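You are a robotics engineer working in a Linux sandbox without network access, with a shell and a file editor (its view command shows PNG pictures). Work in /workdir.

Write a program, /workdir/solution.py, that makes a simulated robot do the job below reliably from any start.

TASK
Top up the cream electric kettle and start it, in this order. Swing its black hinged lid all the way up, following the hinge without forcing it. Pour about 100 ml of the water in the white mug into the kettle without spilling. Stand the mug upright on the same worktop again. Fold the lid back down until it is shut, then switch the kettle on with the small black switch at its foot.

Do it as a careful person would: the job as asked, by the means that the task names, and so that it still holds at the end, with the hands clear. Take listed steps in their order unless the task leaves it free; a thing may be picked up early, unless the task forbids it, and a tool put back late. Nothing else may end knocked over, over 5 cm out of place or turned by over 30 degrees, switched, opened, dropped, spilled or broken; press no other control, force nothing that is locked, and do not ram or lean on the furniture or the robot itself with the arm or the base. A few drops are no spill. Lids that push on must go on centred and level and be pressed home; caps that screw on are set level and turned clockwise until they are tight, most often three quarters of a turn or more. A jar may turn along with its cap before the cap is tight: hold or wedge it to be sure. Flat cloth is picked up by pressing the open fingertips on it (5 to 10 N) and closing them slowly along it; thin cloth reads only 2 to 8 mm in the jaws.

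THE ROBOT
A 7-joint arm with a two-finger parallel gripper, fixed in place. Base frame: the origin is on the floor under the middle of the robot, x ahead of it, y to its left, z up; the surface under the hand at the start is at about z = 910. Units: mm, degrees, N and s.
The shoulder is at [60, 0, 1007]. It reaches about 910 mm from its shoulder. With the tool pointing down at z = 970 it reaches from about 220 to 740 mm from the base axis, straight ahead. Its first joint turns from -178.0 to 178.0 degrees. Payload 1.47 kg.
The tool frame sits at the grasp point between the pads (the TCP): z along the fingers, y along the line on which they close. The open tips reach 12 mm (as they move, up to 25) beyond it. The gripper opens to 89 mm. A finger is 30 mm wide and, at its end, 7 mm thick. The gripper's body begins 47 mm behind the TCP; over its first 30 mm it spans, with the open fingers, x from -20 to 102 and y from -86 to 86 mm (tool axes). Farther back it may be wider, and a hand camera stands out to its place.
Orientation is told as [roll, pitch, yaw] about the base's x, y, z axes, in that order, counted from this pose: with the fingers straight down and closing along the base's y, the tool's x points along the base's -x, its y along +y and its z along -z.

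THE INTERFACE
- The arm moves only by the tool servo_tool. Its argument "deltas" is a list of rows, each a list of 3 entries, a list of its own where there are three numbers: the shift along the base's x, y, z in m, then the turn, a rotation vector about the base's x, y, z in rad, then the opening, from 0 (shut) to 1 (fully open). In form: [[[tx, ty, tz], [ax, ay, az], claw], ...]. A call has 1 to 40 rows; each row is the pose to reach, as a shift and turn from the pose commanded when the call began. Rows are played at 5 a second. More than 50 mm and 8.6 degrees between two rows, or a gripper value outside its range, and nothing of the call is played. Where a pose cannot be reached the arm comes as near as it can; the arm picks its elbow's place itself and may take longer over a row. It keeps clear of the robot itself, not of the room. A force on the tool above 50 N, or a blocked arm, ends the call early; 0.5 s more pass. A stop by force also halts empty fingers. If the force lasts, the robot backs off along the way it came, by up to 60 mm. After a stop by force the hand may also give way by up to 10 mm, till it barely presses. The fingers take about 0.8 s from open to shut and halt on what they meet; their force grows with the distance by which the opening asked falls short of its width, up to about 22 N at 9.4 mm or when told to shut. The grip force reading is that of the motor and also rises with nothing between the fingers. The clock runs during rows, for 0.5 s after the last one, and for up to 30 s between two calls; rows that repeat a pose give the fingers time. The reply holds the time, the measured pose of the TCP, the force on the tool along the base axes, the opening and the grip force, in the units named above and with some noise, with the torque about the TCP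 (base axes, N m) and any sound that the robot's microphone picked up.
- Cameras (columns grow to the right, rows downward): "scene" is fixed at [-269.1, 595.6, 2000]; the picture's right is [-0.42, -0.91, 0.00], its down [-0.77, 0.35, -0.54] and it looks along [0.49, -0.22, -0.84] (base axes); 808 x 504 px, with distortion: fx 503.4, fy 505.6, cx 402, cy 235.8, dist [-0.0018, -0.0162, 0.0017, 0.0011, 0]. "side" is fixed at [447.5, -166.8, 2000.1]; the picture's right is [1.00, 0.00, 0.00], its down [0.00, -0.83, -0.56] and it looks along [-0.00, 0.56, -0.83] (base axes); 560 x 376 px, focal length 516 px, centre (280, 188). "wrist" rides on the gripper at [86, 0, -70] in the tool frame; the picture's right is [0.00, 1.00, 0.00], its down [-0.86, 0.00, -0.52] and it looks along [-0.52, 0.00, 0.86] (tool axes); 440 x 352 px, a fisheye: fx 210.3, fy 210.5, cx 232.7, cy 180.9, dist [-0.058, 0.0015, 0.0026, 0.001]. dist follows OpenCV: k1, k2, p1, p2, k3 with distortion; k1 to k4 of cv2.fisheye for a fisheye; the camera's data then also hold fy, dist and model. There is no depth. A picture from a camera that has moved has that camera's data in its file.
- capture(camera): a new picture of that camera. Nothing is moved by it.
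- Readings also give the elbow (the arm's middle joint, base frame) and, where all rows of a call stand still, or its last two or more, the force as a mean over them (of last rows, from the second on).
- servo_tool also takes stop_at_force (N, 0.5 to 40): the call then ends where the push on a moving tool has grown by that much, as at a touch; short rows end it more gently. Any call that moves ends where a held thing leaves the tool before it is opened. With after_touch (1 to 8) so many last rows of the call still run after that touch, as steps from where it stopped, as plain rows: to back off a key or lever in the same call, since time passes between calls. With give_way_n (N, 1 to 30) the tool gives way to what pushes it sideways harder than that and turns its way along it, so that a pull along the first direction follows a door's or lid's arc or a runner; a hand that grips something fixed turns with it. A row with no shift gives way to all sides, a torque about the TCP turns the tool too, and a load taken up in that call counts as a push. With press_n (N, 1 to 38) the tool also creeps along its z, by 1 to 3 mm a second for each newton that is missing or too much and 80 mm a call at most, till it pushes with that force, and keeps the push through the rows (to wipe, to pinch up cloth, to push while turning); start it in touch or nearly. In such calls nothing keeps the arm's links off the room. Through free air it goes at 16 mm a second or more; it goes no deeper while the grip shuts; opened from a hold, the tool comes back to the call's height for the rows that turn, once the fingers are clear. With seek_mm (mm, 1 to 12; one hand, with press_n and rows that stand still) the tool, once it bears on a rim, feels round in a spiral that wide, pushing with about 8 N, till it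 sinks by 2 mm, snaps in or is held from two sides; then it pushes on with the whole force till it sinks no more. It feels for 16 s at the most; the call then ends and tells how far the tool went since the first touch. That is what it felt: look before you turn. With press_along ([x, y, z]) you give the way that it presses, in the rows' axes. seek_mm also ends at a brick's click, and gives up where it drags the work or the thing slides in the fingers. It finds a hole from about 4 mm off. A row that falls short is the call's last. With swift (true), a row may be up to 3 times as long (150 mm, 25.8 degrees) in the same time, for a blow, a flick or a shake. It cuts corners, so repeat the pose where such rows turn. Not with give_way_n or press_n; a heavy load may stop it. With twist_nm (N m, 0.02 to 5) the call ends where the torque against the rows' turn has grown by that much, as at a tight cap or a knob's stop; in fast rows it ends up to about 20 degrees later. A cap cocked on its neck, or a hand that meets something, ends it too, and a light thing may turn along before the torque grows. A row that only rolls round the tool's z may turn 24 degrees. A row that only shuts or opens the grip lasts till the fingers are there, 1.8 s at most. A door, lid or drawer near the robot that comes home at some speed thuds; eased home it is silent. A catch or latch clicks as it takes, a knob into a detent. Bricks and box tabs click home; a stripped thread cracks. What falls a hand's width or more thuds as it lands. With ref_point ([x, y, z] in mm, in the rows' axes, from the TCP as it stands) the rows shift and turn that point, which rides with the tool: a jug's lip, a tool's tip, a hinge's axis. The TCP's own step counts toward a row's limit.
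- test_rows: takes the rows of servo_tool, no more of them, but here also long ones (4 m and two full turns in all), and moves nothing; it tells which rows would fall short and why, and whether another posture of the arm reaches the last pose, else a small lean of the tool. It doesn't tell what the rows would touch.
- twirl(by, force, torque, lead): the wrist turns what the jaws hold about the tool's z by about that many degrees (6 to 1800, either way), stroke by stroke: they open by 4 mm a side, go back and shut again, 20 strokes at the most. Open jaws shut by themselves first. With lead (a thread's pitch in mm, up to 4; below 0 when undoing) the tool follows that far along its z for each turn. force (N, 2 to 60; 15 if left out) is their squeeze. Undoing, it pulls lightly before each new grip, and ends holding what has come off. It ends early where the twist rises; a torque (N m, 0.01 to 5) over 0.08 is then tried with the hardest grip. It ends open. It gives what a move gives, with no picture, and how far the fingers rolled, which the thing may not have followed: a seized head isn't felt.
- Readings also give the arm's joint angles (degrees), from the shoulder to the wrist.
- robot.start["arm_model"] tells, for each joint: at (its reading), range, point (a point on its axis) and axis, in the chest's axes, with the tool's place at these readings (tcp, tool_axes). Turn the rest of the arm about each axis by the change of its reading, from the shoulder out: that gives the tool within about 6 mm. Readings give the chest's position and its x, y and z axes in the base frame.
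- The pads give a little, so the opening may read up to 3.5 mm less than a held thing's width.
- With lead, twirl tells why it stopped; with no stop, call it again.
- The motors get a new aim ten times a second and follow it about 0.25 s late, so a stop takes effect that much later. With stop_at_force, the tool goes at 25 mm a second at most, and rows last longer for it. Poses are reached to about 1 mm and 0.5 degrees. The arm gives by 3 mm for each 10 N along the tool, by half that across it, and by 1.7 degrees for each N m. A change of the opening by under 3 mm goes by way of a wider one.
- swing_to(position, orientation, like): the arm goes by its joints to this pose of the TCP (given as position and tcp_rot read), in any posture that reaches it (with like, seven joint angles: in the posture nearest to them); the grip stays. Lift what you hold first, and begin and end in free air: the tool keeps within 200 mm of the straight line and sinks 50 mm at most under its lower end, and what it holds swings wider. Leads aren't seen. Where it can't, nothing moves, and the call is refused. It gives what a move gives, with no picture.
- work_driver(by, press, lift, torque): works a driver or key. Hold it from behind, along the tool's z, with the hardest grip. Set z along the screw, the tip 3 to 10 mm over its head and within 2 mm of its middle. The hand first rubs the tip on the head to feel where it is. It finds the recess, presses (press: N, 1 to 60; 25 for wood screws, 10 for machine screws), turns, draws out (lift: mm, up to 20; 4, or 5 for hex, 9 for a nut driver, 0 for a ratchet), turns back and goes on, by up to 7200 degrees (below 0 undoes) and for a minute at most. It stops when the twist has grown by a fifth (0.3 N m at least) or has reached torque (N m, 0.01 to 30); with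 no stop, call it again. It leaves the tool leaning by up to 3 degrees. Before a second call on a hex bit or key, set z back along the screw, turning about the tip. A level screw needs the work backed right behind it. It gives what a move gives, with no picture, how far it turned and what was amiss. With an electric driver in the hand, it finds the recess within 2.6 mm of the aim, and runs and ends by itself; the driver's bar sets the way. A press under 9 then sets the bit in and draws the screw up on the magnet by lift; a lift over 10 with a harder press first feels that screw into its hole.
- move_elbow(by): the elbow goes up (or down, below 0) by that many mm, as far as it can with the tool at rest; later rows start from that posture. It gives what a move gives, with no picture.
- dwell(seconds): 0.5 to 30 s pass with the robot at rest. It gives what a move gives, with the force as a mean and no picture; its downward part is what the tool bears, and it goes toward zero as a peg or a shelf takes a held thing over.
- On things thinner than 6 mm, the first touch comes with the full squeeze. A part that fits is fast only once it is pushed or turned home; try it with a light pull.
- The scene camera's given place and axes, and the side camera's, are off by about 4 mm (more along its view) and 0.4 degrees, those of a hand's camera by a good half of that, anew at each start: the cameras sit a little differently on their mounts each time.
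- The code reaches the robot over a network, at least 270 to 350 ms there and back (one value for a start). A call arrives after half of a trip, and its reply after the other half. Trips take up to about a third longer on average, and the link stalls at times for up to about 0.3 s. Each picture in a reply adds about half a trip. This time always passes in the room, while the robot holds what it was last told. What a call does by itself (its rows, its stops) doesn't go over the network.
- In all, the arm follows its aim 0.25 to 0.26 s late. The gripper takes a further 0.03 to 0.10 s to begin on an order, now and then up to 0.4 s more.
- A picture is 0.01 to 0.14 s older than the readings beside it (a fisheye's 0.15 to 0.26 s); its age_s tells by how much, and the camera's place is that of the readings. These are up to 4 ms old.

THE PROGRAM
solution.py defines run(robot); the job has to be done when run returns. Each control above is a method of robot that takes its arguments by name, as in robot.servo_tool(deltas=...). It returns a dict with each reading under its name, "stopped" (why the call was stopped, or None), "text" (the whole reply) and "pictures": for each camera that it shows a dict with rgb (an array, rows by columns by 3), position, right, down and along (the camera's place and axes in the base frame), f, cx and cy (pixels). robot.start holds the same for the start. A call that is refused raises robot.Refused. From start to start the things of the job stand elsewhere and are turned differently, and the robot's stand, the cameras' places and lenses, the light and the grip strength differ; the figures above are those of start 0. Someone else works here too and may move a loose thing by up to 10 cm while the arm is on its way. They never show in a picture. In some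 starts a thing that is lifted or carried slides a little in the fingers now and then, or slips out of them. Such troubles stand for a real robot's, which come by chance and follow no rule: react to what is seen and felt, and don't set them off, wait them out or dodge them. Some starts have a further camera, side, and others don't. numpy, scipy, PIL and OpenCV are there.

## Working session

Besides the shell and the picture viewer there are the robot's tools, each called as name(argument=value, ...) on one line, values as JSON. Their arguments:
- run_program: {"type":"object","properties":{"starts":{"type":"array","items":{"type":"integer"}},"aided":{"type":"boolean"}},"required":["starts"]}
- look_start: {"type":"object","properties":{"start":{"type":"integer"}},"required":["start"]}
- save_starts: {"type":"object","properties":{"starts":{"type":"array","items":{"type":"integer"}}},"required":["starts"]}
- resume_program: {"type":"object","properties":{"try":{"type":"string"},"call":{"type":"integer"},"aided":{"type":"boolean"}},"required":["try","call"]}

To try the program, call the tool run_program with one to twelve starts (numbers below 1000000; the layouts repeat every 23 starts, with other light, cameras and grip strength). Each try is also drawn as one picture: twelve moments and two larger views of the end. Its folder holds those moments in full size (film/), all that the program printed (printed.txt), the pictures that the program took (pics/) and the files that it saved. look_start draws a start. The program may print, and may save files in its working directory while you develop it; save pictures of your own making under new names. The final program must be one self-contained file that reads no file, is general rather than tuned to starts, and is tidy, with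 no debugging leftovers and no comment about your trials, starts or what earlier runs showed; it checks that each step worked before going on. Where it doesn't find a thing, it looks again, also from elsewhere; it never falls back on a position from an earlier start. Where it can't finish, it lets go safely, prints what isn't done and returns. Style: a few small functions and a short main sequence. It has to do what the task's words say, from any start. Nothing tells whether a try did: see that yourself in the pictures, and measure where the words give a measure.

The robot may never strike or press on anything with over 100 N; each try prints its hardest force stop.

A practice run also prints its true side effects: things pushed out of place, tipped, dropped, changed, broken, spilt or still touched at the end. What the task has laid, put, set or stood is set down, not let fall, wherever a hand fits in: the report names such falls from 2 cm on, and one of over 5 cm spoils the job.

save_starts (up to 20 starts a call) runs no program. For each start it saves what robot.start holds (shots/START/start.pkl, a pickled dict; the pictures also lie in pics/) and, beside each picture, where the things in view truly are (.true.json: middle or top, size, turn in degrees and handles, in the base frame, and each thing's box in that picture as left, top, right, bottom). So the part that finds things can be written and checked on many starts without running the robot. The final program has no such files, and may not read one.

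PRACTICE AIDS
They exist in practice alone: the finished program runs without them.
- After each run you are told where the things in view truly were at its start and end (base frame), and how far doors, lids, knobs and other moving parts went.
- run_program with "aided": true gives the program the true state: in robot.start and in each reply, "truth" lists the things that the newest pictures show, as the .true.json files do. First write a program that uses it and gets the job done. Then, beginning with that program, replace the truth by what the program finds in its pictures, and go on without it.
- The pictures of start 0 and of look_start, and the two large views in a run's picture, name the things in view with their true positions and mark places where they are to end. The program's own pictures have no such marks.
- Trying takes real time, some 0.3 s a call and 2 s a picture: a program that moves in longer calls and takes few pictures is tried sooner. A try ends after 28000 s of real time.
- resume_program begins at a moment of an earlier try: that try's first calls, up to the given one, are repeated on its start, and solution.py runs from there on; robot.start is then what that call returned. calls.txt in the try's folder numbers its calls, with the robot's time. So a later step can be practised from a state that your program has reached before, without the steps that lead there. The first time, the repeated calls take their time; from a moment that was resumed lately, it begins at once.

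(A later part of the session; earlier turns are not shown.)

View /tmp/s.png

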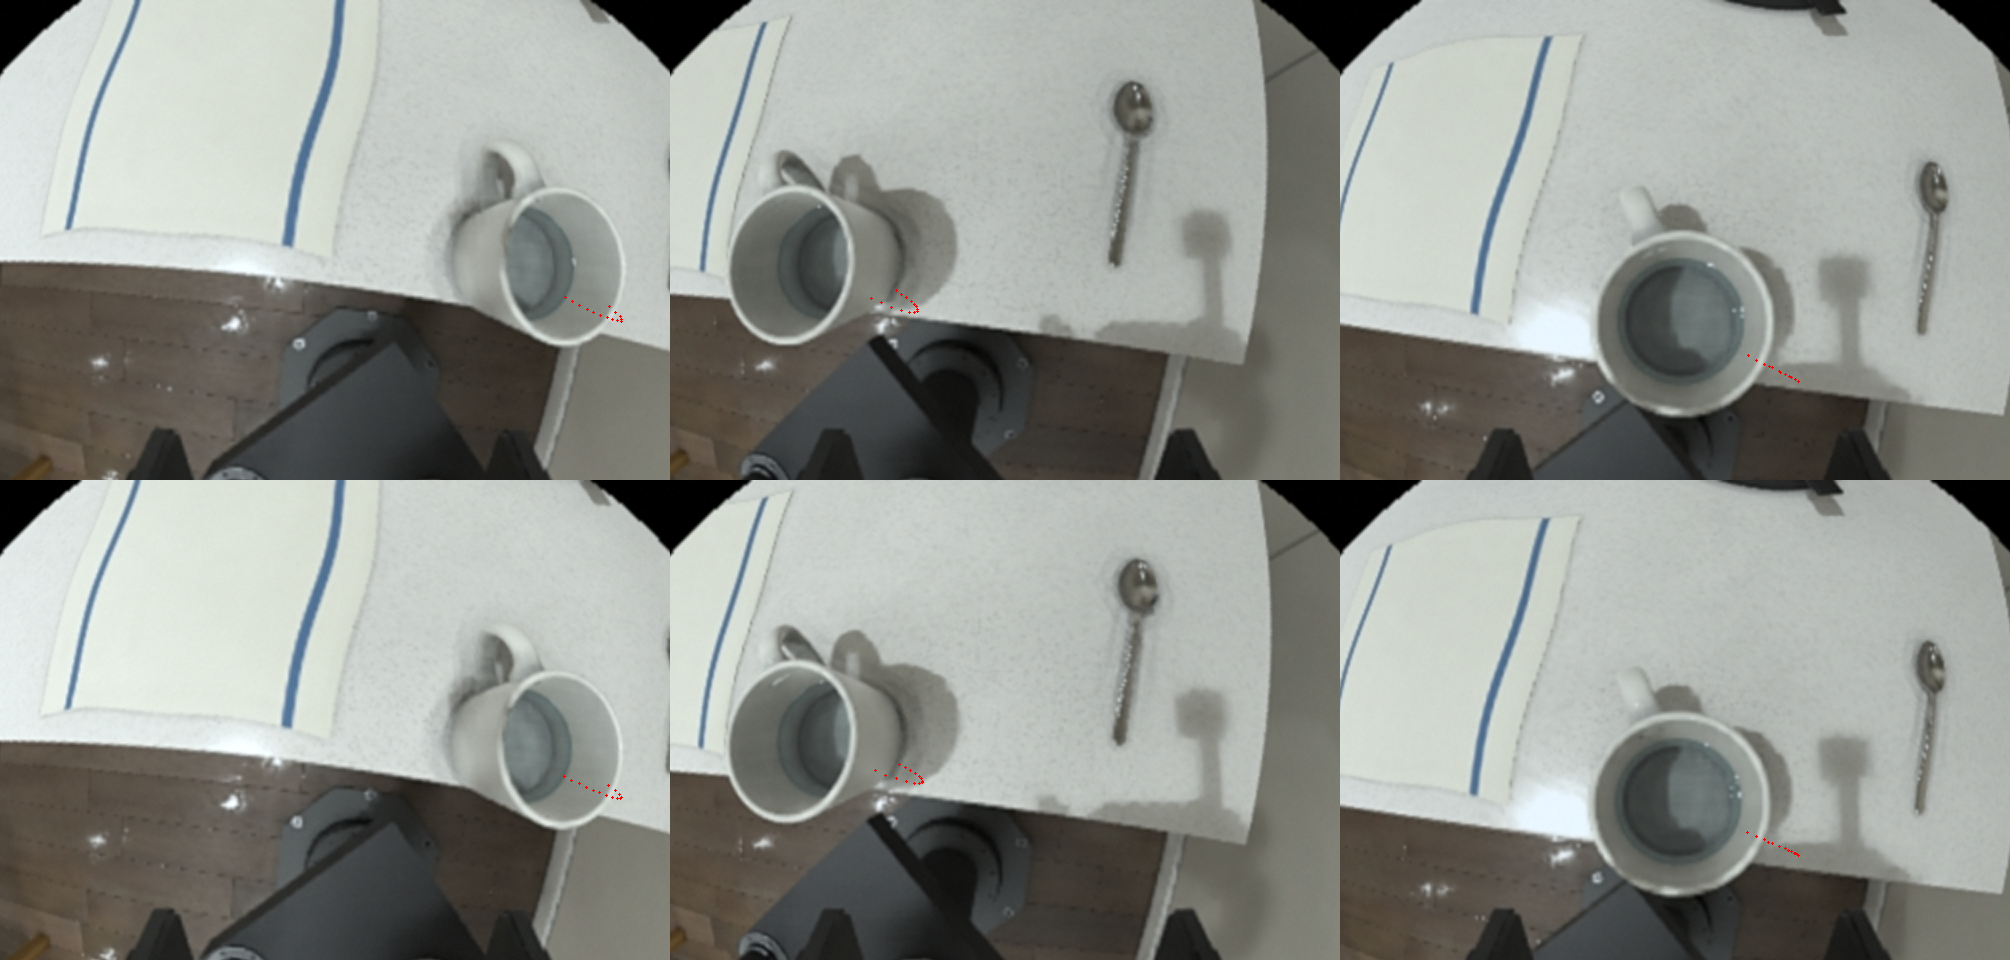

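```bash
cd /workdir && grep -n "/ 10" src/a_geo.py && cat src/a_geo.py
```

```text
304:        edges = np.tanh(np.abs(view.steps(MUG_HANDLE, places, 1.5)) / 10)
"""Top up the kettle from the mug and switch it on.

Lengths are in mm, angles in degrees, forces in N. A pose is a 4 x 4 matrix. A thing's place is
(x, y, z, yaw): the point where its axis meets the worktop, and the way its handle points.
Things are found by laying their known outlines over the pictures.
"""
import contextlib
import itertools

import cv2
import numpy as np
from scipy.ndimage import map_coordinates
from scipy.spatial.transform import Rotation

WORKTOP = 910.0                 # first guess at the worktop's height
SHOULDER = np.array([60, 0])
AHEAD = np.array([0, -37, 0, 116, 0, 60, 0])        # joint angles with the elbow up, the first counted from the
ASIDE = np.array([-26, 5, 0, 105, 98, 80, -38])     # tool's bearing: facing the kettle, and at its raised lid
GIVE = 0.2                      # mm by which the arm gives for each N
AMOUNT, SHORTFALL = 100, 22     # ml to pour, and how much less still counts
SHUT, OPEN = 0.0, 82.0          # the lid's stops
HINGE = np.array([61.5, 0, 215])    # these four are in the kettle's frame
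KNOB = np.array([-13.5, 0, 238])
PADDLE = (115, -60, 42)         # radius, bearing and height of the switch's paddle
READY = np.array([-50, -200, 0, 70])    # the place from which the mug is lifted to pour
KNOB_WIDTH, MUG_WIDTH = 23.5, 78.0
MUG_HEIGHT, MUG_FLOOR, MUG_BORE = 95.0, 6.0, 34.0
POUR_PATH = np.array([          # the mug's tilt, its lip's place in the kettle's frame, and the way it pours
    [30, -35, -90, 315, -22], [48, -14, -8, 284, -33], [56, -12, 2, 264, -35],
    [65, -11, 6, 253, -37], [76, -11, 6, 248, -39], [88, -11, 6, 251, -40]])


class Trouble(Exception):
    """A step did not work, and trying again did not help."""


# ---------------------------------------------------------------- geometry

def shift(x=0, y=0, z=0):
    pose = np.eye(4)
    pose[:3, 3] = x, y, z
    return pose


def turn(axes, angles):
    pose = np.eye(4)
    pose[:3, :3] = Rotation.from_euler(axes, angles, degrees=True).as_matrix()
    return pose


def hand(heading, dip):
    """The tool pointing along a heading and down by dip, jaws level, camera on top."""
    return turn("z", heading) @ turn("y", 90 + dip) @ turn("z", 180)


SIDE_GRIP = shift(-6, 0, 70) @ hand(0, 36) @ turn("z", 180)     # on the mug, with the camera underneath


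def frame(place):
    return shift(*place[:3]) @ turn("z", place[3])


def hinged(angle):
    return shift(*HINGE) @ turn("y", angle) @ shift(*-HINGE)


def moved(pose, points):
    return np.asarray(points) @ pose[:3, :3].T + pose[:3, 3]


def placed(points, places):
    """The points of a thing at one place, or at each of many."""
    x, y, z, yaw = np.moveaxis(np.asarray(places, float)[..., None, :], -1, 0)
    cos, sin = np.cos(np.radians(yaw)), np.sin(np.radians(yaw))
    a, b, c = points.T
    return np.stack([x + cos * a - sin * b, y + sin * a + cos * b, z + c], -1)


def wrap(angle):
    return (angle + 180) % 360 - 180


def bearing(place):
    """The direction in which a place lies from the arm's shoulder."""
    return np.degrees(np.arctan2(place[1] - SHOULDER[1], place[0] - SHOULDER[0]))


def gap(one, other):
    return np.linalg.norm(one[:2] - other[:2])


def grid(*axes):
    return np.array(np.meshgrid(*axes), float).reshape(len(axes), -1).T


def arc(radius, height, first=0, last=360, pieces=18):
    angles = np.radians(np.linspace(first, last, pieces + 1))
    return np.column_stack([radius * np.cos(angles), radius * np.sin(angles), 0 * angles + height])


def line(corners, pieces):
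    corners = np.array(corners, float)
    run = np.r_[0, np.cumsum(np.linalg.norm(np.diff(corners, axis=0), axis=1))]
    return np.column_stack([np.interp(np.linspace(0, run[-1], pieces + 1), run, c) for c in corners.T])


# ---------------------------------------------------------------- outlines
# An outline is a list of (curve, radius): the right-hand edge of a tube of that radius round
# the curve. Seen from the camera, each curve keeps the darker side on its left.

def tube(curve, radius):
    return [(curve, radius), (curve[::-1], radius)]


def middles(outline):
    return np.vstack([(curve[1:] + curve[:-1]) / 2 for curve, _ in outline])


def finger_outline(width):
    y = width / 2
    edge = line([[15, y + 7, -3], [15, y + 7, 12], [15, y + 2, 12], [13, y, 11.5],
                 [-14.5, y, 11.5], [-14.5, y, -14]], 30)
    return [(edge, 0), (edge[::-1] * [1, -1, 1], 0)]


def posed(pose, outline):
    return [(moved(pose, curve), radius) for curve, radius in outline]


def lid_outline(angle):
    return posed(hinged(angle), [(arc(56.3, 214, *span, 12), 2) for span in ((25, 130), (-130, -25))])


KETTLE_ROUND = [(arc(56, 214, pieces=14), 2), (arc(83, 8, pieces=14), 7), (arc(79, 33, 360, 0, 10), 0)]
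KETTLE_BODY = [
    (line([[-45, 30, 212], [-73, 5, 212]], 5), 0), (line([[-73, -5, 212], [-45, -30, 212]], 5), 0),
    (arc(83, 8, -180, -75, 12), 7), (arc(83, 8, -45, -5, 5), 7),
    (arc(79.5, 33, -10, -50, 5), 0), (arc(79.5, 33, -70, -170, 12), 0),
    (moved(turn("z", PADDLE[1]), line([[102, -11, 38], [123, -11, 38], [123, 11, 38], [102, 11, 38]], 12)), 2),
    *tube(line([[76, 0, 197], [104, 0, 196], [118, 0, 187], [122, 0, 170], [124, 0, 80], [116, 0, 62],
                [92, 0, 57]], 20), 10.5)]
MUG_RIM, MUG_WATER = [(arc(35.5, 94), 0)], [(arc(33.8, 0), 0)]
MUG_SIDE = [(arc(37, 2.5, 105, 255, 14), 0), (arc(39.6, 92.3, 105, 255, 14), 0),
            *tube(line([[0, 0, 8], [0, 0, 54]], 8), 40.2)]
MUG_HANDLE = tube(line([[43, 0, 75], [56, 0, 76], [66, 0, 68], [68, 0, 54], [61, 0, 37], [50, 0, 26],
                        [42, 0, 22]], 14), 6.3)


# ---------------------------------------------------------------- seeing

class View:
    """A picture with its camera, which may be moved by a known error along its own axes."""

    def __init__(self, shot, error=(0, 0, 0)):
        self.shot = shot
        self.axes = np.array([shot["right"], shot["down"], shot["along"]])
        self.eye = shot["position"] + np.array(error) @ self.axes
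        self.rgb = np.asarray(shot["rgb"], np.float32)
        grey = cv2.GaussianBlur(self.rgb.mean(2), (0, 0), 0.7)
        self.grey = grey * 185 / max(np.percentile(grey, 90), 1)

    def pixels(self, points):
        """Rows and columns at which the points appear."""
        x, y, z = np.moveaxis((points - self.eye) @ self.axes.T, -1, 0)
        k = self.shot.get("dist", [0] * 5)
        if self.shot.get("model") == "fisheye":
            aside = np.hypot(x, y) + 1e-9
            angle = np.minimum(np.arctan2(aside, z), 1.6)
            scale = angle * np.polyval([*k[::-1], 1], angle ** 2) / aside
            x, y = x * scale, y * scale
        else:
            x, y = x / np.maximum(z, 1), y / np.maximum(z, 1)
            r2 = np.minimum(x * x + y * y, 2)
            scale = np.polyval([k[4], k[1], k[0], 1], r2)
            x, y = (x * scale + 2 * k[2] * x * y + k[3] * (r2 + 2 * x * x),
                    y * scale + 2 * k[3] * x * y + k[2] * (r2 + 2 * y * y))
        return self.shot.get("fy", self.shot["f"]) * y + self.shot["cy"], self.shot["f"] * x + self.shot["cx"]

    def read(self, points, image):
        return map_coordinates(image, self.pixels(points), order=1, mode="nearest")

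    def steps(self, outline, places, reach):
        """For each place and each piece of the outline: the rise in brightness across it."""
        first = placed(np.vstack([curve[:-1] for curve, _ in outline]), places)
        last = placed(np.vstack([curve[1:] for curve, _ in outline]), places)
        radius = np.vstack([np.full((len(curve) - 1, 1), r) for curve, r in outline])
        middle = (first + last) / 2
        out = np.cross(last - first, self.eye - middle)
        out /= np.linalg.norm(out, axis=-1, keepdims=True)
        return (self.read(middle + (radius + reach) * out, self.grey)
                - self.read(middle + (radius - reach) * out, self.grey))


def match(views, outline, places, reach, contrast=60):
    """How well the outline lies on dark-to-light edges in the views: 1 at best."""
    return np.mean([np.tanh(v.steps(outline, places, reach) / contrast).mean(-1) for v in views], 0)


def refine(score, guess, steps, finest=1.2):
    """Climb score(places, reach) from a guess in shrinking steps; give the place and its score."""
    offsets = np.array(list(itertools.product(*[(-s, 0, s) if s else (0,) for s in steps])))
    for size in 0.78 ** np.arange(14):
        places = guess + offsets * size
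        scores = score(places, finest + 1.3 * size * steps[0])
        guess = places[scores.argmax()]
    return guess, scores.max()


def best(score, places, *details):
    scores = score(places, *details)
    return places[scores.argmax()], scores.max()


def camera_error(view, tool, width):
    """Where the hand's camera truly sits, told by where the open fingers appear."""
    fingers = posed(tool, finger_outline(width))
    offset, score = refine(lambda at, reach: match([view], fingers, at, reach, 150), np.zeros(4), (2, 2, 2, 0), 0.5)
    return -view.axes @ offset[:3], score


def fit_kettle(views, guess, lid):
    outline = KETTLE_BODY + lid_outline(lid)
    return refine(lambda at, reach: match(views, outline, at, reach, 150), guess, (4, 4, 2, 3))


def spot_kettle(views):
    """Search all the worktop within reach for the kettle: its round parts first, then its handle."""
    def roundness(places, reach):
        return match(views, KETTLE_ROUND, places, reach)

    places = grid(np.arange(-950, 950, 16), np.arange(-950, 950, 16), WORKTOP, 0)
    places = places[np.abs(np.hypot(places[:, 0], places[:, 1]) - 650) < 300]
    place, score = best(roundness, places, 12)
    places = place + grid(range(-24, 25, 8), range(-24, 25, 8), 0, bearing(place) + np.arange(-160, -19, 5))
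    return places[match(views, KETTLE_BODY + lid_outline(SHUT), places, 7).argmax()], score


def lid_angle(view, kettle):
    """How far the lid stands open. The bare opening looks like a shut lid, so a raised lid comes first."""
    def fit(angle):
        return match([view], lid_outline(angle), kettle, 2.5)

    raised = max(np.arange(12, OPEN + 6, 1.0), key=fit)
    return raised if fit(raised) > 0.5 else max(np.arange(-3, 12, 0.5), key=fit)


def mug_match(views, fills, reach):
    """A fill is (x, y, z, water level): the mug is told by its bright rim and the dark water that shows in it."""
    feet, levels = fills * [1, 1, 1, 0], fills[:, 3:]
    water = feet + levels * [0, 0, 1, 0]
    scores = match(views, MUG_RIM, feet, min(reach, 2), 15)
    for view in views:
        sight = view.eye - water[:, :3]
        lean = sight[:, :2] / sight[:, 2:] * (MUG_HEIGHT - levels)
        shown = np.linalg.norm(middles(MUG_WATER)[:, :2] + lean[:, None], axis=-1) < MUG_BORE + 2.5
        edges = np.tanh(view.steps(MUG_WATER, water, reach) / 30)
        scores += (edges * shown).sum(-1) / np.maximum(shown.sum(-1), 5) / len(views)
    return scores / 2


def spot_mug(view, kettle):
    """The likeliest fill on the worktop before the kettle."""
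    spots = grid(range(-300, 300, 5), range(-400, -60, 5), 0)
    spots = moved(frame(kettle), spots[np.linalg.norm(spots, axis=1) > 125])
    fills = np.column_stack([spots, np.full(len(spots), MUG_HEIGHT / 2)])
    return fills[mug_match([view], fills, 4).argmax()]


def mug_still_at(view, fill):
    return mug_match([view], fill + grid((-2, 0, 2), (-2, 0, 2), 0, 0), 1.5).max() > 0.33


def fit_mug(views, guess):
    """The mug's fill as seen from above, from several sides."""
    fill, score = refine(lambda at, reach: mug_match(views, at, reach), guess, (3, 3, 0, 4))
    rim, _ = refine(lambda at, reach: match(views, MUG_RIM, at, reach, 15), fill, (1, 1, 2, 0), 1)
    return fill + (rim[2] - fill[2]) * np.array([0, 0, 1, -1]), score


def mug_offset(view, pose):
    """How far the mug, seen from the side, lies off its expected pose; None if it is not near it."""
    outline = posed(pose, MUG_SIDE)

    def edges(offsets, reach):
        return np.tanh(np.abs(view.steps(outline, offsets, reach)) / 15).mean(-1)

    rough, _ = best(edges, grid(*[range(-15, 16, 3)] * 3, 0), 1.5)
    fits = [refine(edges, guess, (1, 1, 1, 0), 0.8) for guess in (np.zeros(4), rough)]
    offset, score = max(fits, key=lambda fit: fit[1])
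    return offset[:3] if score > 0.6 else None


def handle_yaw(views, foot):
    """The way the mug's handle points, and by how much that beats any other way."""
    yaws = np.arange(-180, 180, 3)
    places = grid(*foot, yaws)
    points = placed(middles(MUG_HANDLE), places) - foot
    scores = 0
    for view in views:
        sight = view.eye - foot - points
        to_rim = sight * (MUG_HEIGHT - points[..., 2:]) / sight[..., 2:]
        in_sight = np.all([np.linalg.norm((points + k * to_rim)[..., :2], axis=-1) > 45
                           for k in np.linspace(0, 1, 6)], 0)
        edges = np.tanh(np.abs(view.steps(MUG_HANDLE, places, 1.5)) / 10)
        scores = scores + ((edges - 0.45) * in_sight).mean(-1)
    yaw = yaws[scores.argmax()]
    return yaw, scores.max() - scores[np.abs(wrap(yaws - yaw)) > 25].max()
```

```bash
cd /workdir && cat src/b_arm.py && cat mk.sh
```

```text
# ---------------------------------------------------------------- the arm

class Arm:
    """The robot, moved by poses. `aim` is the pose last commanded, `pose` the one last read."""

    def __init__(self, robot):
        self.robot = robot
        self.opening = 1.0
        self.camera_error = np.zeros(3)
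        self.hold = np.eye(4)       # the tool's pose in the frame of the held mug
        self.worktop = WORKTOP      # the height from which that mug was taken
        self.way_back = []          # the poses by which it returns there, last one first
        self.note(robot.start)

    def note(self, reply, aim=None):
        self.reply = reply
        self.pose = shift(*reply["position"]) @ turn("xyz", reply["tcp_rot"]) @ turn("y", 180)
        self.width = reply["gripper_width"]
        self.arrived = aim is not None and not reply["stopped"] and np.abs(aim - self.pose).max() < 10
        self.aim = aim if self.arrived else self.pose

    def rows(self, poses, **options):
        deltas = [[((pose - self.aim)[:3, 3] / 1000).tolist(), rotation_between(self.aim, pose).tolist(),
                   self.opening] for pose in poses]
        self.note(self.robot.servo_tool(deltas=deltas, **options), poses[-1])

    def move(self, *poses, opening=None, step=40, swivel=8.2, **options):
        """Go through the poses, at most step mm and swivel degrees a row; say whether the arm got there."""
        self.opening = self.opening if opening is None else opening
        path = [pose for pair in zip((self.aim, *poses), poses) for pose in between(*pair, step, swivel)]
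        path.append(path[-1])
        for first in range(0, len(path), 40):
            self.rows(path[first:first + 40], **options)
            if not self.arrived:
                break
        return self.arrived

    def go(self, *poses, **options):
        if not self.move(*poses, **options):
            raise Trouble(self.reply["stopped"] or "a pose is out of reach")

    def settle(self):
        """Make up what the tool still lacks of its aim."""
        aim = self.aim
        lack = (aim - self.pose)[:3, 3]
        if np.linalg.norm(lack) > 1:
            self.move(shift(*lack) @ aim)
            self.aim = aim

    def grip(self, opening):
        self.move(self.aim, opening=opening)

    def load(self, seconds):
        """The weight that the tool bears."""
        self.note(self.robot.dwell(seconds=seconds), self.aim)
        return -self.reply["mean force"][2]

    def heard(self, sound):
        return sound in self.reply["text"]

    def look(self, camera="wrist"):
        shot = self.robot.capture(camera=camera)["pictures"][camera]
        return View(shot, self.camera_error * (camera == "wrist"))

    def look_from(self, *poses, **options):
        self.go(*poses, **options)
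        return self.look()

    def lift_elbow(self):
        self.note(self.robot.move_elbow(by=300), self.aim)

    def swing(self, pose, posture=AHEAD):
        """Go to a pose in free air, ending in about that posture."""
        angles = Rotation.from_matrix((pose @ turn("y", 180))[:3, :3]).as_euler("xyz", degrees=True)
        like = [posture[0] + bearing(pose[:3, 3]), *posture[1:].tolist()]
        try:
            reply = self.robot.swing_to(position=pose[:3, 3].tolist(), orientation=angles.tolist(), like=like)
            self.note(reply, pose)
        except self.robot.Refused:
            wound = self.reply["joint angles"][6]
            self.go(self.aim @ turn("z", -wound / 2), self.aim @ turn("z", -wound))
            self.lift_elbow()
            self.go(pose)
            self.lift_elbow()


def rotation_between(first, last):
    return Rotation.from_matrix(last[:3, :3] @ first[:3, :3].T).as_rotvec()


def between(first, last, step, swivel):
    """Evenly spaced poses after first, up to last."""
    way, twist = (last - first)[:3, 3], rotation_between(first, last)
    count = int(max(np.linalg.norm(way) / step, np.degrees(np.linalg.norm(twist)) / swivel)) + 1
    for k in np.arange(1, count + 1) / count:
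        pose = shift(*way * k) @ first
        pose[:3, :3] = Rotation.from_rotvec(twist * k).as_matrix() @ first[:3, :3]
        yield pose


def raised(pose, height):
    return shift(z=height) @ pose


def backed(pose, distance):
    return pose @ shift(z=-distance)


def aloft(pose):
    """The pose lifted till the hand clears the kettle, and drawn in as far as the arm's reach there demands."""
    inward = (SHOULDER - pose[:2, 3]) * max(1 - 520 / gap(pose[:, 3], SHOULDER), 0)
    return shift(*inward, WORKTOP + 285 - pose[2, 3]) @ pose
cd /workdir; cat src/a_geo.py src/b_arm.py src/c_job.py > solution.py; [ "$1" = final ] || cat dev/hook.py >> solution.py; python -m py_compile solution.py && wc -l solution.py; rm -rf __pycache__
```

```bash
cd /workdir && cat src/c_job.py
```

```text
# ---------------------------------------------------------------- the kettle

def overview(kettle, aside=0):
    """The pose from which the hand's camera sees the kettle and the worktop before it."""
    return frame(kettle) @ shift(aside, -260, 370) @ hand(90, 48)


def survey(arm, kettle, aside=0):
    """Look from the overview. Swinging there also undoes the twist that straight moves build up in the arm."""
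    arm.swing(overview(kettle, aside))
    arm.grip(1)
    return arm.look()


def search_kettle(arm, views):
    """Where the kettle roughly stands; if the views do not show it, look round with the hand."""
    for heading in (45, 0, -45, 90, None):
        place, score = spot_kettle(views)
        if score > 0.3:
            return place
        if heading is not None:
            arm.swing(shift(*SHOULDER, WORKTOP + 420) @ turn("z", heading) @ shift(400) @ hand(0, 48))
            views = [arm.look(), arm.look("scene")]
    raise Trouble("the kettle is not in sight")


def find_kettle(arm, guess):
    """Go to the overview and measure the kettle's place from there."""
    for _ in range(3):
        view = survey(arm, guess)
        kettle, score = fit_kettle([view], guess, SHUT)
        if score > 0.11:
            return kettle
        guess = search_kettle(arm, [view, arm.look("scene")])
    raise Trouble("the kettle cannot be measured")


def recheck_kettle(view, kettle, lid):
    """The kettle's place as measured in a close view; None if it is not where it was."""
    place, score = fit_kettle([view], kettle, lid)
    return place if score > 0.08 and gap(place, kettle) < 8 else None


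def get_ready(arm):
    """Bring the arm before the kettle, and check the hand's camera against the fingers."""
    views = [View(shot) for shot in arm.robot.start["pictures"].values()]
    arm.go(raised(arm.aim, max(WORKTOP + 400 - arm.aim[2, 3], 0)), opening=1)
    guess = search_kettle(arm, views)
    arm.swing(overview(guess))
    arm.load(0.5)
    error, score = camera_error(arm.look(), arm.pose, arm.width)
    if score > 0.2:
        arm.camera_error = error
    return guess


def knob_grip(kettle, angle):
    return frame(kettle) @ hinged(angle) @ shift(*KNOB) @ hand(100, 40) @ shift(9.5, 0, -13.5)


def follow_hinge(arm, kettle, angle, goal):
    """Carry the gripped knob to just beyond goal, yielding to its sideways pull; give the angle reached."""
    marks = np.linspace(angle, goal + 2 * np.sign(goal - angle), 7)
    pull = (arm.pose - arm.aim)[:3, 3]
    for first, last in zip(marks, marks[1:]):
        jaws = arm.pose[:3, 1]
        kettle = kettle + np.r_[jaws * (jaws @ pull), 0]
        if not arm.move(*[knob_grip(kettle, a) for a in np.linspace(first, last, 6)], stop_at_force=12):
            break
        pull = GIVE * np.array(arm.reply["wrist_force"])
    arm.settle()
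    return min(np.arange(SHUT, OPEN + 1), key=lambda a: np.abs(knob_grip(kettle, a) - arm.pose).max())


def carry_knob(arm, kettle, angle, goal):
    """Grip the knob, swing the lid and let go; give the angle reached."""
    grip = knob_grip(kettle, angle)
    arm.go(backed(grip, 25), step=20)
    if arm.move(grip, step=4, stop_at_force=5):
        arm.settle()
        arm.grip(0.3)
        arm.grip(0.2)
        if abs(arm.width - KNOB_WIDTH) < 3:
            angle = follow_hinge(arm, kettle, angle, goal)
        arm.grip(0.5)
    arm.go(backed(arm.aim, 30), step=10)
    return angle


def face_knob(arm, kettle, angle):
    """Find the kettle, and come before its knob in a posture from which the arm can follow the hinge."""
    kettle = find_kettle(arm, kettle)
    arm.swing(backed(knob_grip(kettle, angle), 120), AHEAD + (ASIDE - AHEAD) * angle / OPEN)
    return kettle


def swing_lid(arm, kettle, angle, goal):
    """Take the lid by its knob round the hinge, from about angle to goal; give the kettle's place."""
    kettle = face_knob(arm, kettle, angle)
    for _ in range(6):
        view = arm.look_from(backed(knob_grip(kettle, angle), 100), opening=0.5, step=30)
        seen = recheck_kettle(view, kettle, angle)
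        if seen is None:
            kettle = face_knob(arm, kettle, angle)
            continue
        kettle, expected, angle = seen, angle, lid_angle(view, seen)
        if abs(angle - goal) < 3:
            return kettle
        if abs(angle - expected) < 4:
            angle = carry_knob(arm, kettle, expected, goal)
    raise Trouble("the lid does not follow")


def switch_glow(view, kettle):
    """The brightest spot on the paddle, whose lamp lights when the kettle is on."""
    radius, heading, height = PADDLE
    spots = moved(frame(kettle) @ turn("z", heading), grid(radius + np.arange(-11, 3), range(-5, 6), height - 4))
    return view.read(spots, view.rgb[..., 2]).max()


def press_paddle(arm, touch):
    """Push down from the pose that just touches the paddle, till it clicks or resists; say if it clicked."""
    arm.go(raised(touch, 15), step=20)
    arm.go(raised(touch, 2), step=4)
    arm.settle()
    for depth in (6, 8, 10, 12):
        gave = arm.move(raised(touch, -depth), step=1.2, stop_at_force=6)
        clicked = arm.heard("click")
        if clicked or not gave:
            break
    arm.go(raised(touch, 25), step=10)
    return clicked


def switch_on(arm, kettle):
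    radius, heading, height = PADDLE
    touch = turn("z", heading) @ shift(radius, 0, height) @ hand(180, 48) @ shift(15, 0, -23)
    for _ in range(4):
        kettle = find_kettle(arm, kettle)
        watch = raised(backed(frame(kettle) @ touch, 120), 40)
        before = arm.look_from(watch, opening=0)
        seen = recheck_kettle(before, kettle, SHUT)
        if seen is not None:
            clicked = press_paddle(arm, frame(seen) @ touch)
            after = arm.look_from(watch, step=25)
            if switch_glow(after, seen) > switch_glow(before, seen) + 30 or clicked:
                return arm.swing(overview(seen))
    raise Trouble("the switch does not stay on")


# ---------------------------------------------------------------- the mug

def find_mug(arm, kettle):
    """Spot the mug, then measure it from three sides; give its place and the level of its water."""
    for aside in (0, 130, -130, 0):
        guess = spot_mug(survey(arm, kettle, aside), kettle)
        toward = shift(*guess[:3]) @ turn("z", bearing(guess))
        views = [arm.look_from(toward @ shift(*at) @ hand(0, dip))
                 for at, dip in (((-70, 110, 180), 72), ((-70, -110, 180), 72), ((-50, 0, 170), 65))]
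        fill, score = fit_mug(views, guess)
        yaw, margin = handle_yaw(views, fill[:3])
        if score > 0.5 and margin > 0.1:
            return np.r_[fill[:3], yaw], fill[3]
    raise Trouble("no upright mug is in sight")


def holds_mug(arm):
    return abs(arm.width - MUG_WIDTH) < 5


def carry(arm, *poses, step=14, swivel=3):
    """Move the mug, if it is still held, through these poses; say whether it is held at their end."""
    try:
        if holds_mug(arm):
            arm.go(*[pose @ arm.hold for pose in poses], step=step, swivel=swivel)
    except Trouble:
        arm.grip(0)         # a slip ends the move too: the jaws then shut on nothing
        if holds_mug(arm):
            raise
    return holds_mug(arm)


def check_hold(arm):
    """See how the mug has slid in the side grip, and allow for it from now on; give the view."""
    view = arm.look()
    expected = arm.pose @ np.linalg.inv(arm.hold)
    offset = mug_offset(view, expected)
    if offset is not None:
        arm.hold = np.linalg.inv(shift(*offset) @ expected) @ arm.pose
    return view


def take_mug(arm, stance, grip):
    """Shut the jaws on the standing mug and lift it a little; say whether it came along."""
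    arm.hold, arm.worktop, arm.way_back = grip, stance[2, 3], []
    if arm.move(stance @ grip, step=5, stop_at_force=5):
        arm.settle()
        arm.grip(0)
    return carry(arm, raised(stance, 18), step=5)


def stand_mug(arm):
    """Carry the mug along its way back, lower it till the worktop takes it, and let go."""
    while arm.way_back and carry(arm, arm.way_back[-1]):
        arm.way_back.pop()
        check_hold(arm)
    for _ in range(3):
        height = (arm.pose @ np.linalg.inv(arm.hold))[2, 3] - arm.worktop
        if holds_mug(arm) and height > 4:
            arm.move(raised(arm.aim, -height - 6), step=1.3, stop_at_force=4)
    arm.grip(1)


def top_grip(kettle, mug, goal):
    """The grip from above that misses the handle, keeps off the kettle and winds the wrist least,
    and the angle by which the hand turns the mug to the goal."""
    corners = np.array([[0, 86, 0], [0, -86, 0], [105, 15, 0], [105, -15, 0]])

    def winding(place, offset):
        return wrap(place[3] + offset - bearing(place))

    def cost(offset):
        room = min(gap(corner, kettle) for at in (mug, goal) for corner in placed(corners, at + [0, 0, 0, offset]))
        return np.hypot(winding(mug, offset), winding(goal, offset)) + 20 * max(95 - room, 0)

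    offset = min([*range(-40, 41, 5), *range(140, 221, 5)], key=cost)
    angle = winding(goal, offset) - winding(mug, offset) + bearing(goal) - bearing(mug)
    return shift(z=73) @ hand(offset, 90), angle


def shift_mug(arm, kettle, mug, level, goal):
    """Take the mug from above and stand it at the goal. What came of it is left to the next look."""
    grip, angle = top_grip(kettle, mug, goal)
    over = frame(mug) @ grip
    view = arm.look_from(aloft(arm.aim), aloft(over), raised(over, 55))
    if mug_still_at(view, np.r_[mug[:3], level]):
        if take_mug(arm, frame(mug), grip):
            carry(arm, *[frame([*goal[:2], mug[2] + 18, mug[3] + k * angle]) for k in (0, 0.5, 1)], swivel=6)
        stand_mug(arm)
    arm.go(raised(arm.aim, 50), aloft(arm.aim), step=25)


def ready_mug(arm, kettle):
    """Get the mug to stand where, and as, the hand can take it from the side."""
    goal = np.r_[moved(frame(kettle), READY[:3]), kettle[3] + READY[3]]
    for _ in range(6):
        mug, level = find_mug(arm, kettle)
        if gap(mug, goal) < 20 and abs(wrap(mug[3] - goal[3])) < 15:
            return mug, level
        shift_mug(arm, kettle, mug, level, goal)
    raise Trouble("the mug cannot be set ready")


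def tilted(kettle, tilt):
    """The mug's pose with its lip over the kettle's opening, clear of the rim and the raised lid."""
    *lip, heading = [np.interp(tilt, POUR_PATH[:, 0], column) for column in POUR_PATH.T[1:]]
    return (frame(kettle) @ shift(*lip) @ turn("z", heading) @ turn("y", tilt)
            @ shift(-37, 0, -MUG_HEIGHT) @ turn("z", 65))


def tilt_leaving(volume):
    """The tilt at which the mug holds no more than that many ml."""
    tilts = np.arange(88, 20, -0.5)
    x = np.arange(0.5, 2 * MUG_BORE)
    depths = np.maximum(MUG_HEIGHT - MUG_FLOOR - np.tan(np.radians(tilts))[:, None] * x, 0)
    return np.interp(volume, depths @ (2 * np.sqrt(x * (2 * MUG_BORE - x))) / 1000, tilts)


def pour(arm, kettle, level, amount):
    """Tip the mug briskly, since a trickle would run down its wall; give the ml that went out, by weight."""
    volume = np.pi * MUG_BORE ** 2 * (level - MUG_FLOOR) / 1000
    poised = min(48, tilt_leaving(volume) - 5)
    carry(arm, tilted(kettle, 30), tilted(kettle, poised), swivel=2.5)
    check_hold(arm)
    if not carry(arm, tilted(kettle, poised)):
        return 0
    full, left = arm.load(15), volume - amount
    for _ in range(2):
        peak = min(tilt_leaving(left) + 6.5, 88)    # a brief tip falls short of what a lasting one would pour
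        down = [*np.arange(peak, poised, -8.2), poised]
        tipping = [tilted(kettle, tilt) for tilt in down[-2::-1] + [peak] * 3 + down]
        if not carry(arm, *tipping, step=40, swivel=8.5):
            raise Trouble("the mug fell while pouring")
        arm.load(1)
        poured = (full - arm.load(15)) / 0.00981
        if poured > amount - SHORTFALL:
            break
        left -= amount - poured
    return poured


def pour_from(arm, kettle, stance, level, amount):
    """Take the mug from the side, pour, and stand it again; give the ml poured."""
    poured = 0
    if take_mug(arm, stance, SIDE_GRIP):
        arm.way_back = [raised(stance, 30)]
        if carry(arm, raised(stance, 200)) and recheck_kettle(check_hold(arm), kettle, OPEN) is not None:
            arm.way_back += [raised(stance, 200), tilted(kettle, 30)]
            poured = pour(arm, kettle, level, amount)
    stand_mug(arm)
    return poured


def top_up(arm, kettle):
    """Pour AMOUNT from the mug into the open kettle and leave the mug standing; give the kettle's place."""
    poured = 0
    for _ in range(4):
        mug, level = ready_mug(arm, kettle)
        stance = frame([*mug[:3], kettle[3] + 50])
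        over, behind = stance @ shift(-20, 0, 230), backed(stance @ SIDE_GRIP, 80)
        offset = mug_offset(arm.look_from(over @ hand(150, 90), raised(behind, 50), behind), stance)
        if offset is not None and np.linalg.norm(offset) < 8:
            poured += pour_from(arm, kettle, stance, level, AMOUNT - poured)
            offset = mug_offset(arm.look_from(backed(arm.aim, 80), step=12), stance)
        arm.go(raised(arm.aim, 50), over @ hand(150, 90), over @ hand(40, 90))
        if poured > AMOUNT - SHORTFALL:
            print(f"Poured about {poured:.0f} ml.")
            if offset is None:
                find_mug(arm, kettle)
            return kettle
        kettle = find_kettle(arm, kettle)
    raise Trouble(f"only {poured:.0f} ml went in")


def let_go(arm):
    """Stand the mug or free the lid's knob, whichever is held, and back away."""
    with contextlib.suppress(Trouble, arm.robot.Refused):
        if holds_mug(arm):
            stand_mug(arm)
        arm.grip(max(arm.opening, 0.5))
        arm.move(backed(arm.aim, 90), step=10, stop_at_force=10)


def run(robot):
    arm = Arm(robot)
    to_do = ["open the lid", "pour the water and stand the mug", "shut the lid", "switch the kettle on"]
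    try:
        kettle = swing_lid(arm, get_ready(arm), SHUT, OPEN)
        to_do.pop(0)
        kettle = top_up(arm, kettle)
        to_do.pop(0)
        kettle = swing_lid(arm, kettle, OPEN, SHUT)
        to_do.pop(0)
        switch_on(arm, kettle)
    except (Trouble, robot.Refused) as trouble:
        print(f"Not done: {'; '.join(to_do)} ({trouble}).")
        let_go(arm)
```

```bash
cd /workdir && sed -i 's|places, 1.5)) / 10)|places, 1.5)) / 6)|' src/a_geo.py && sh mk.sh final && grep -n "1.5)) / 6" solution.py && grep -n "truth\|open(\|pickle" solution.py; python -c "
for s in range(1000,1024): print(s, s%23, end='; ')"
```

```text
770 solution.py
304:        edges = np.tanh(np.abs(view.steps(MUG_HANDLE, places, 1.5)) / 6)
1000 11; 1001 12; 1002 13; 1003 14; 1004 15; 1005 16; 1006 17; 1007 18; 1008 19; 1009 20; 1010 21; 1011 22; 1012 0; 1013 1; 1014 2; 1015 3; 1016 4; 1017 5; 1018 6; 1019 7; 1020 8; 1021 9; 1022 10; 1023 11; 
```

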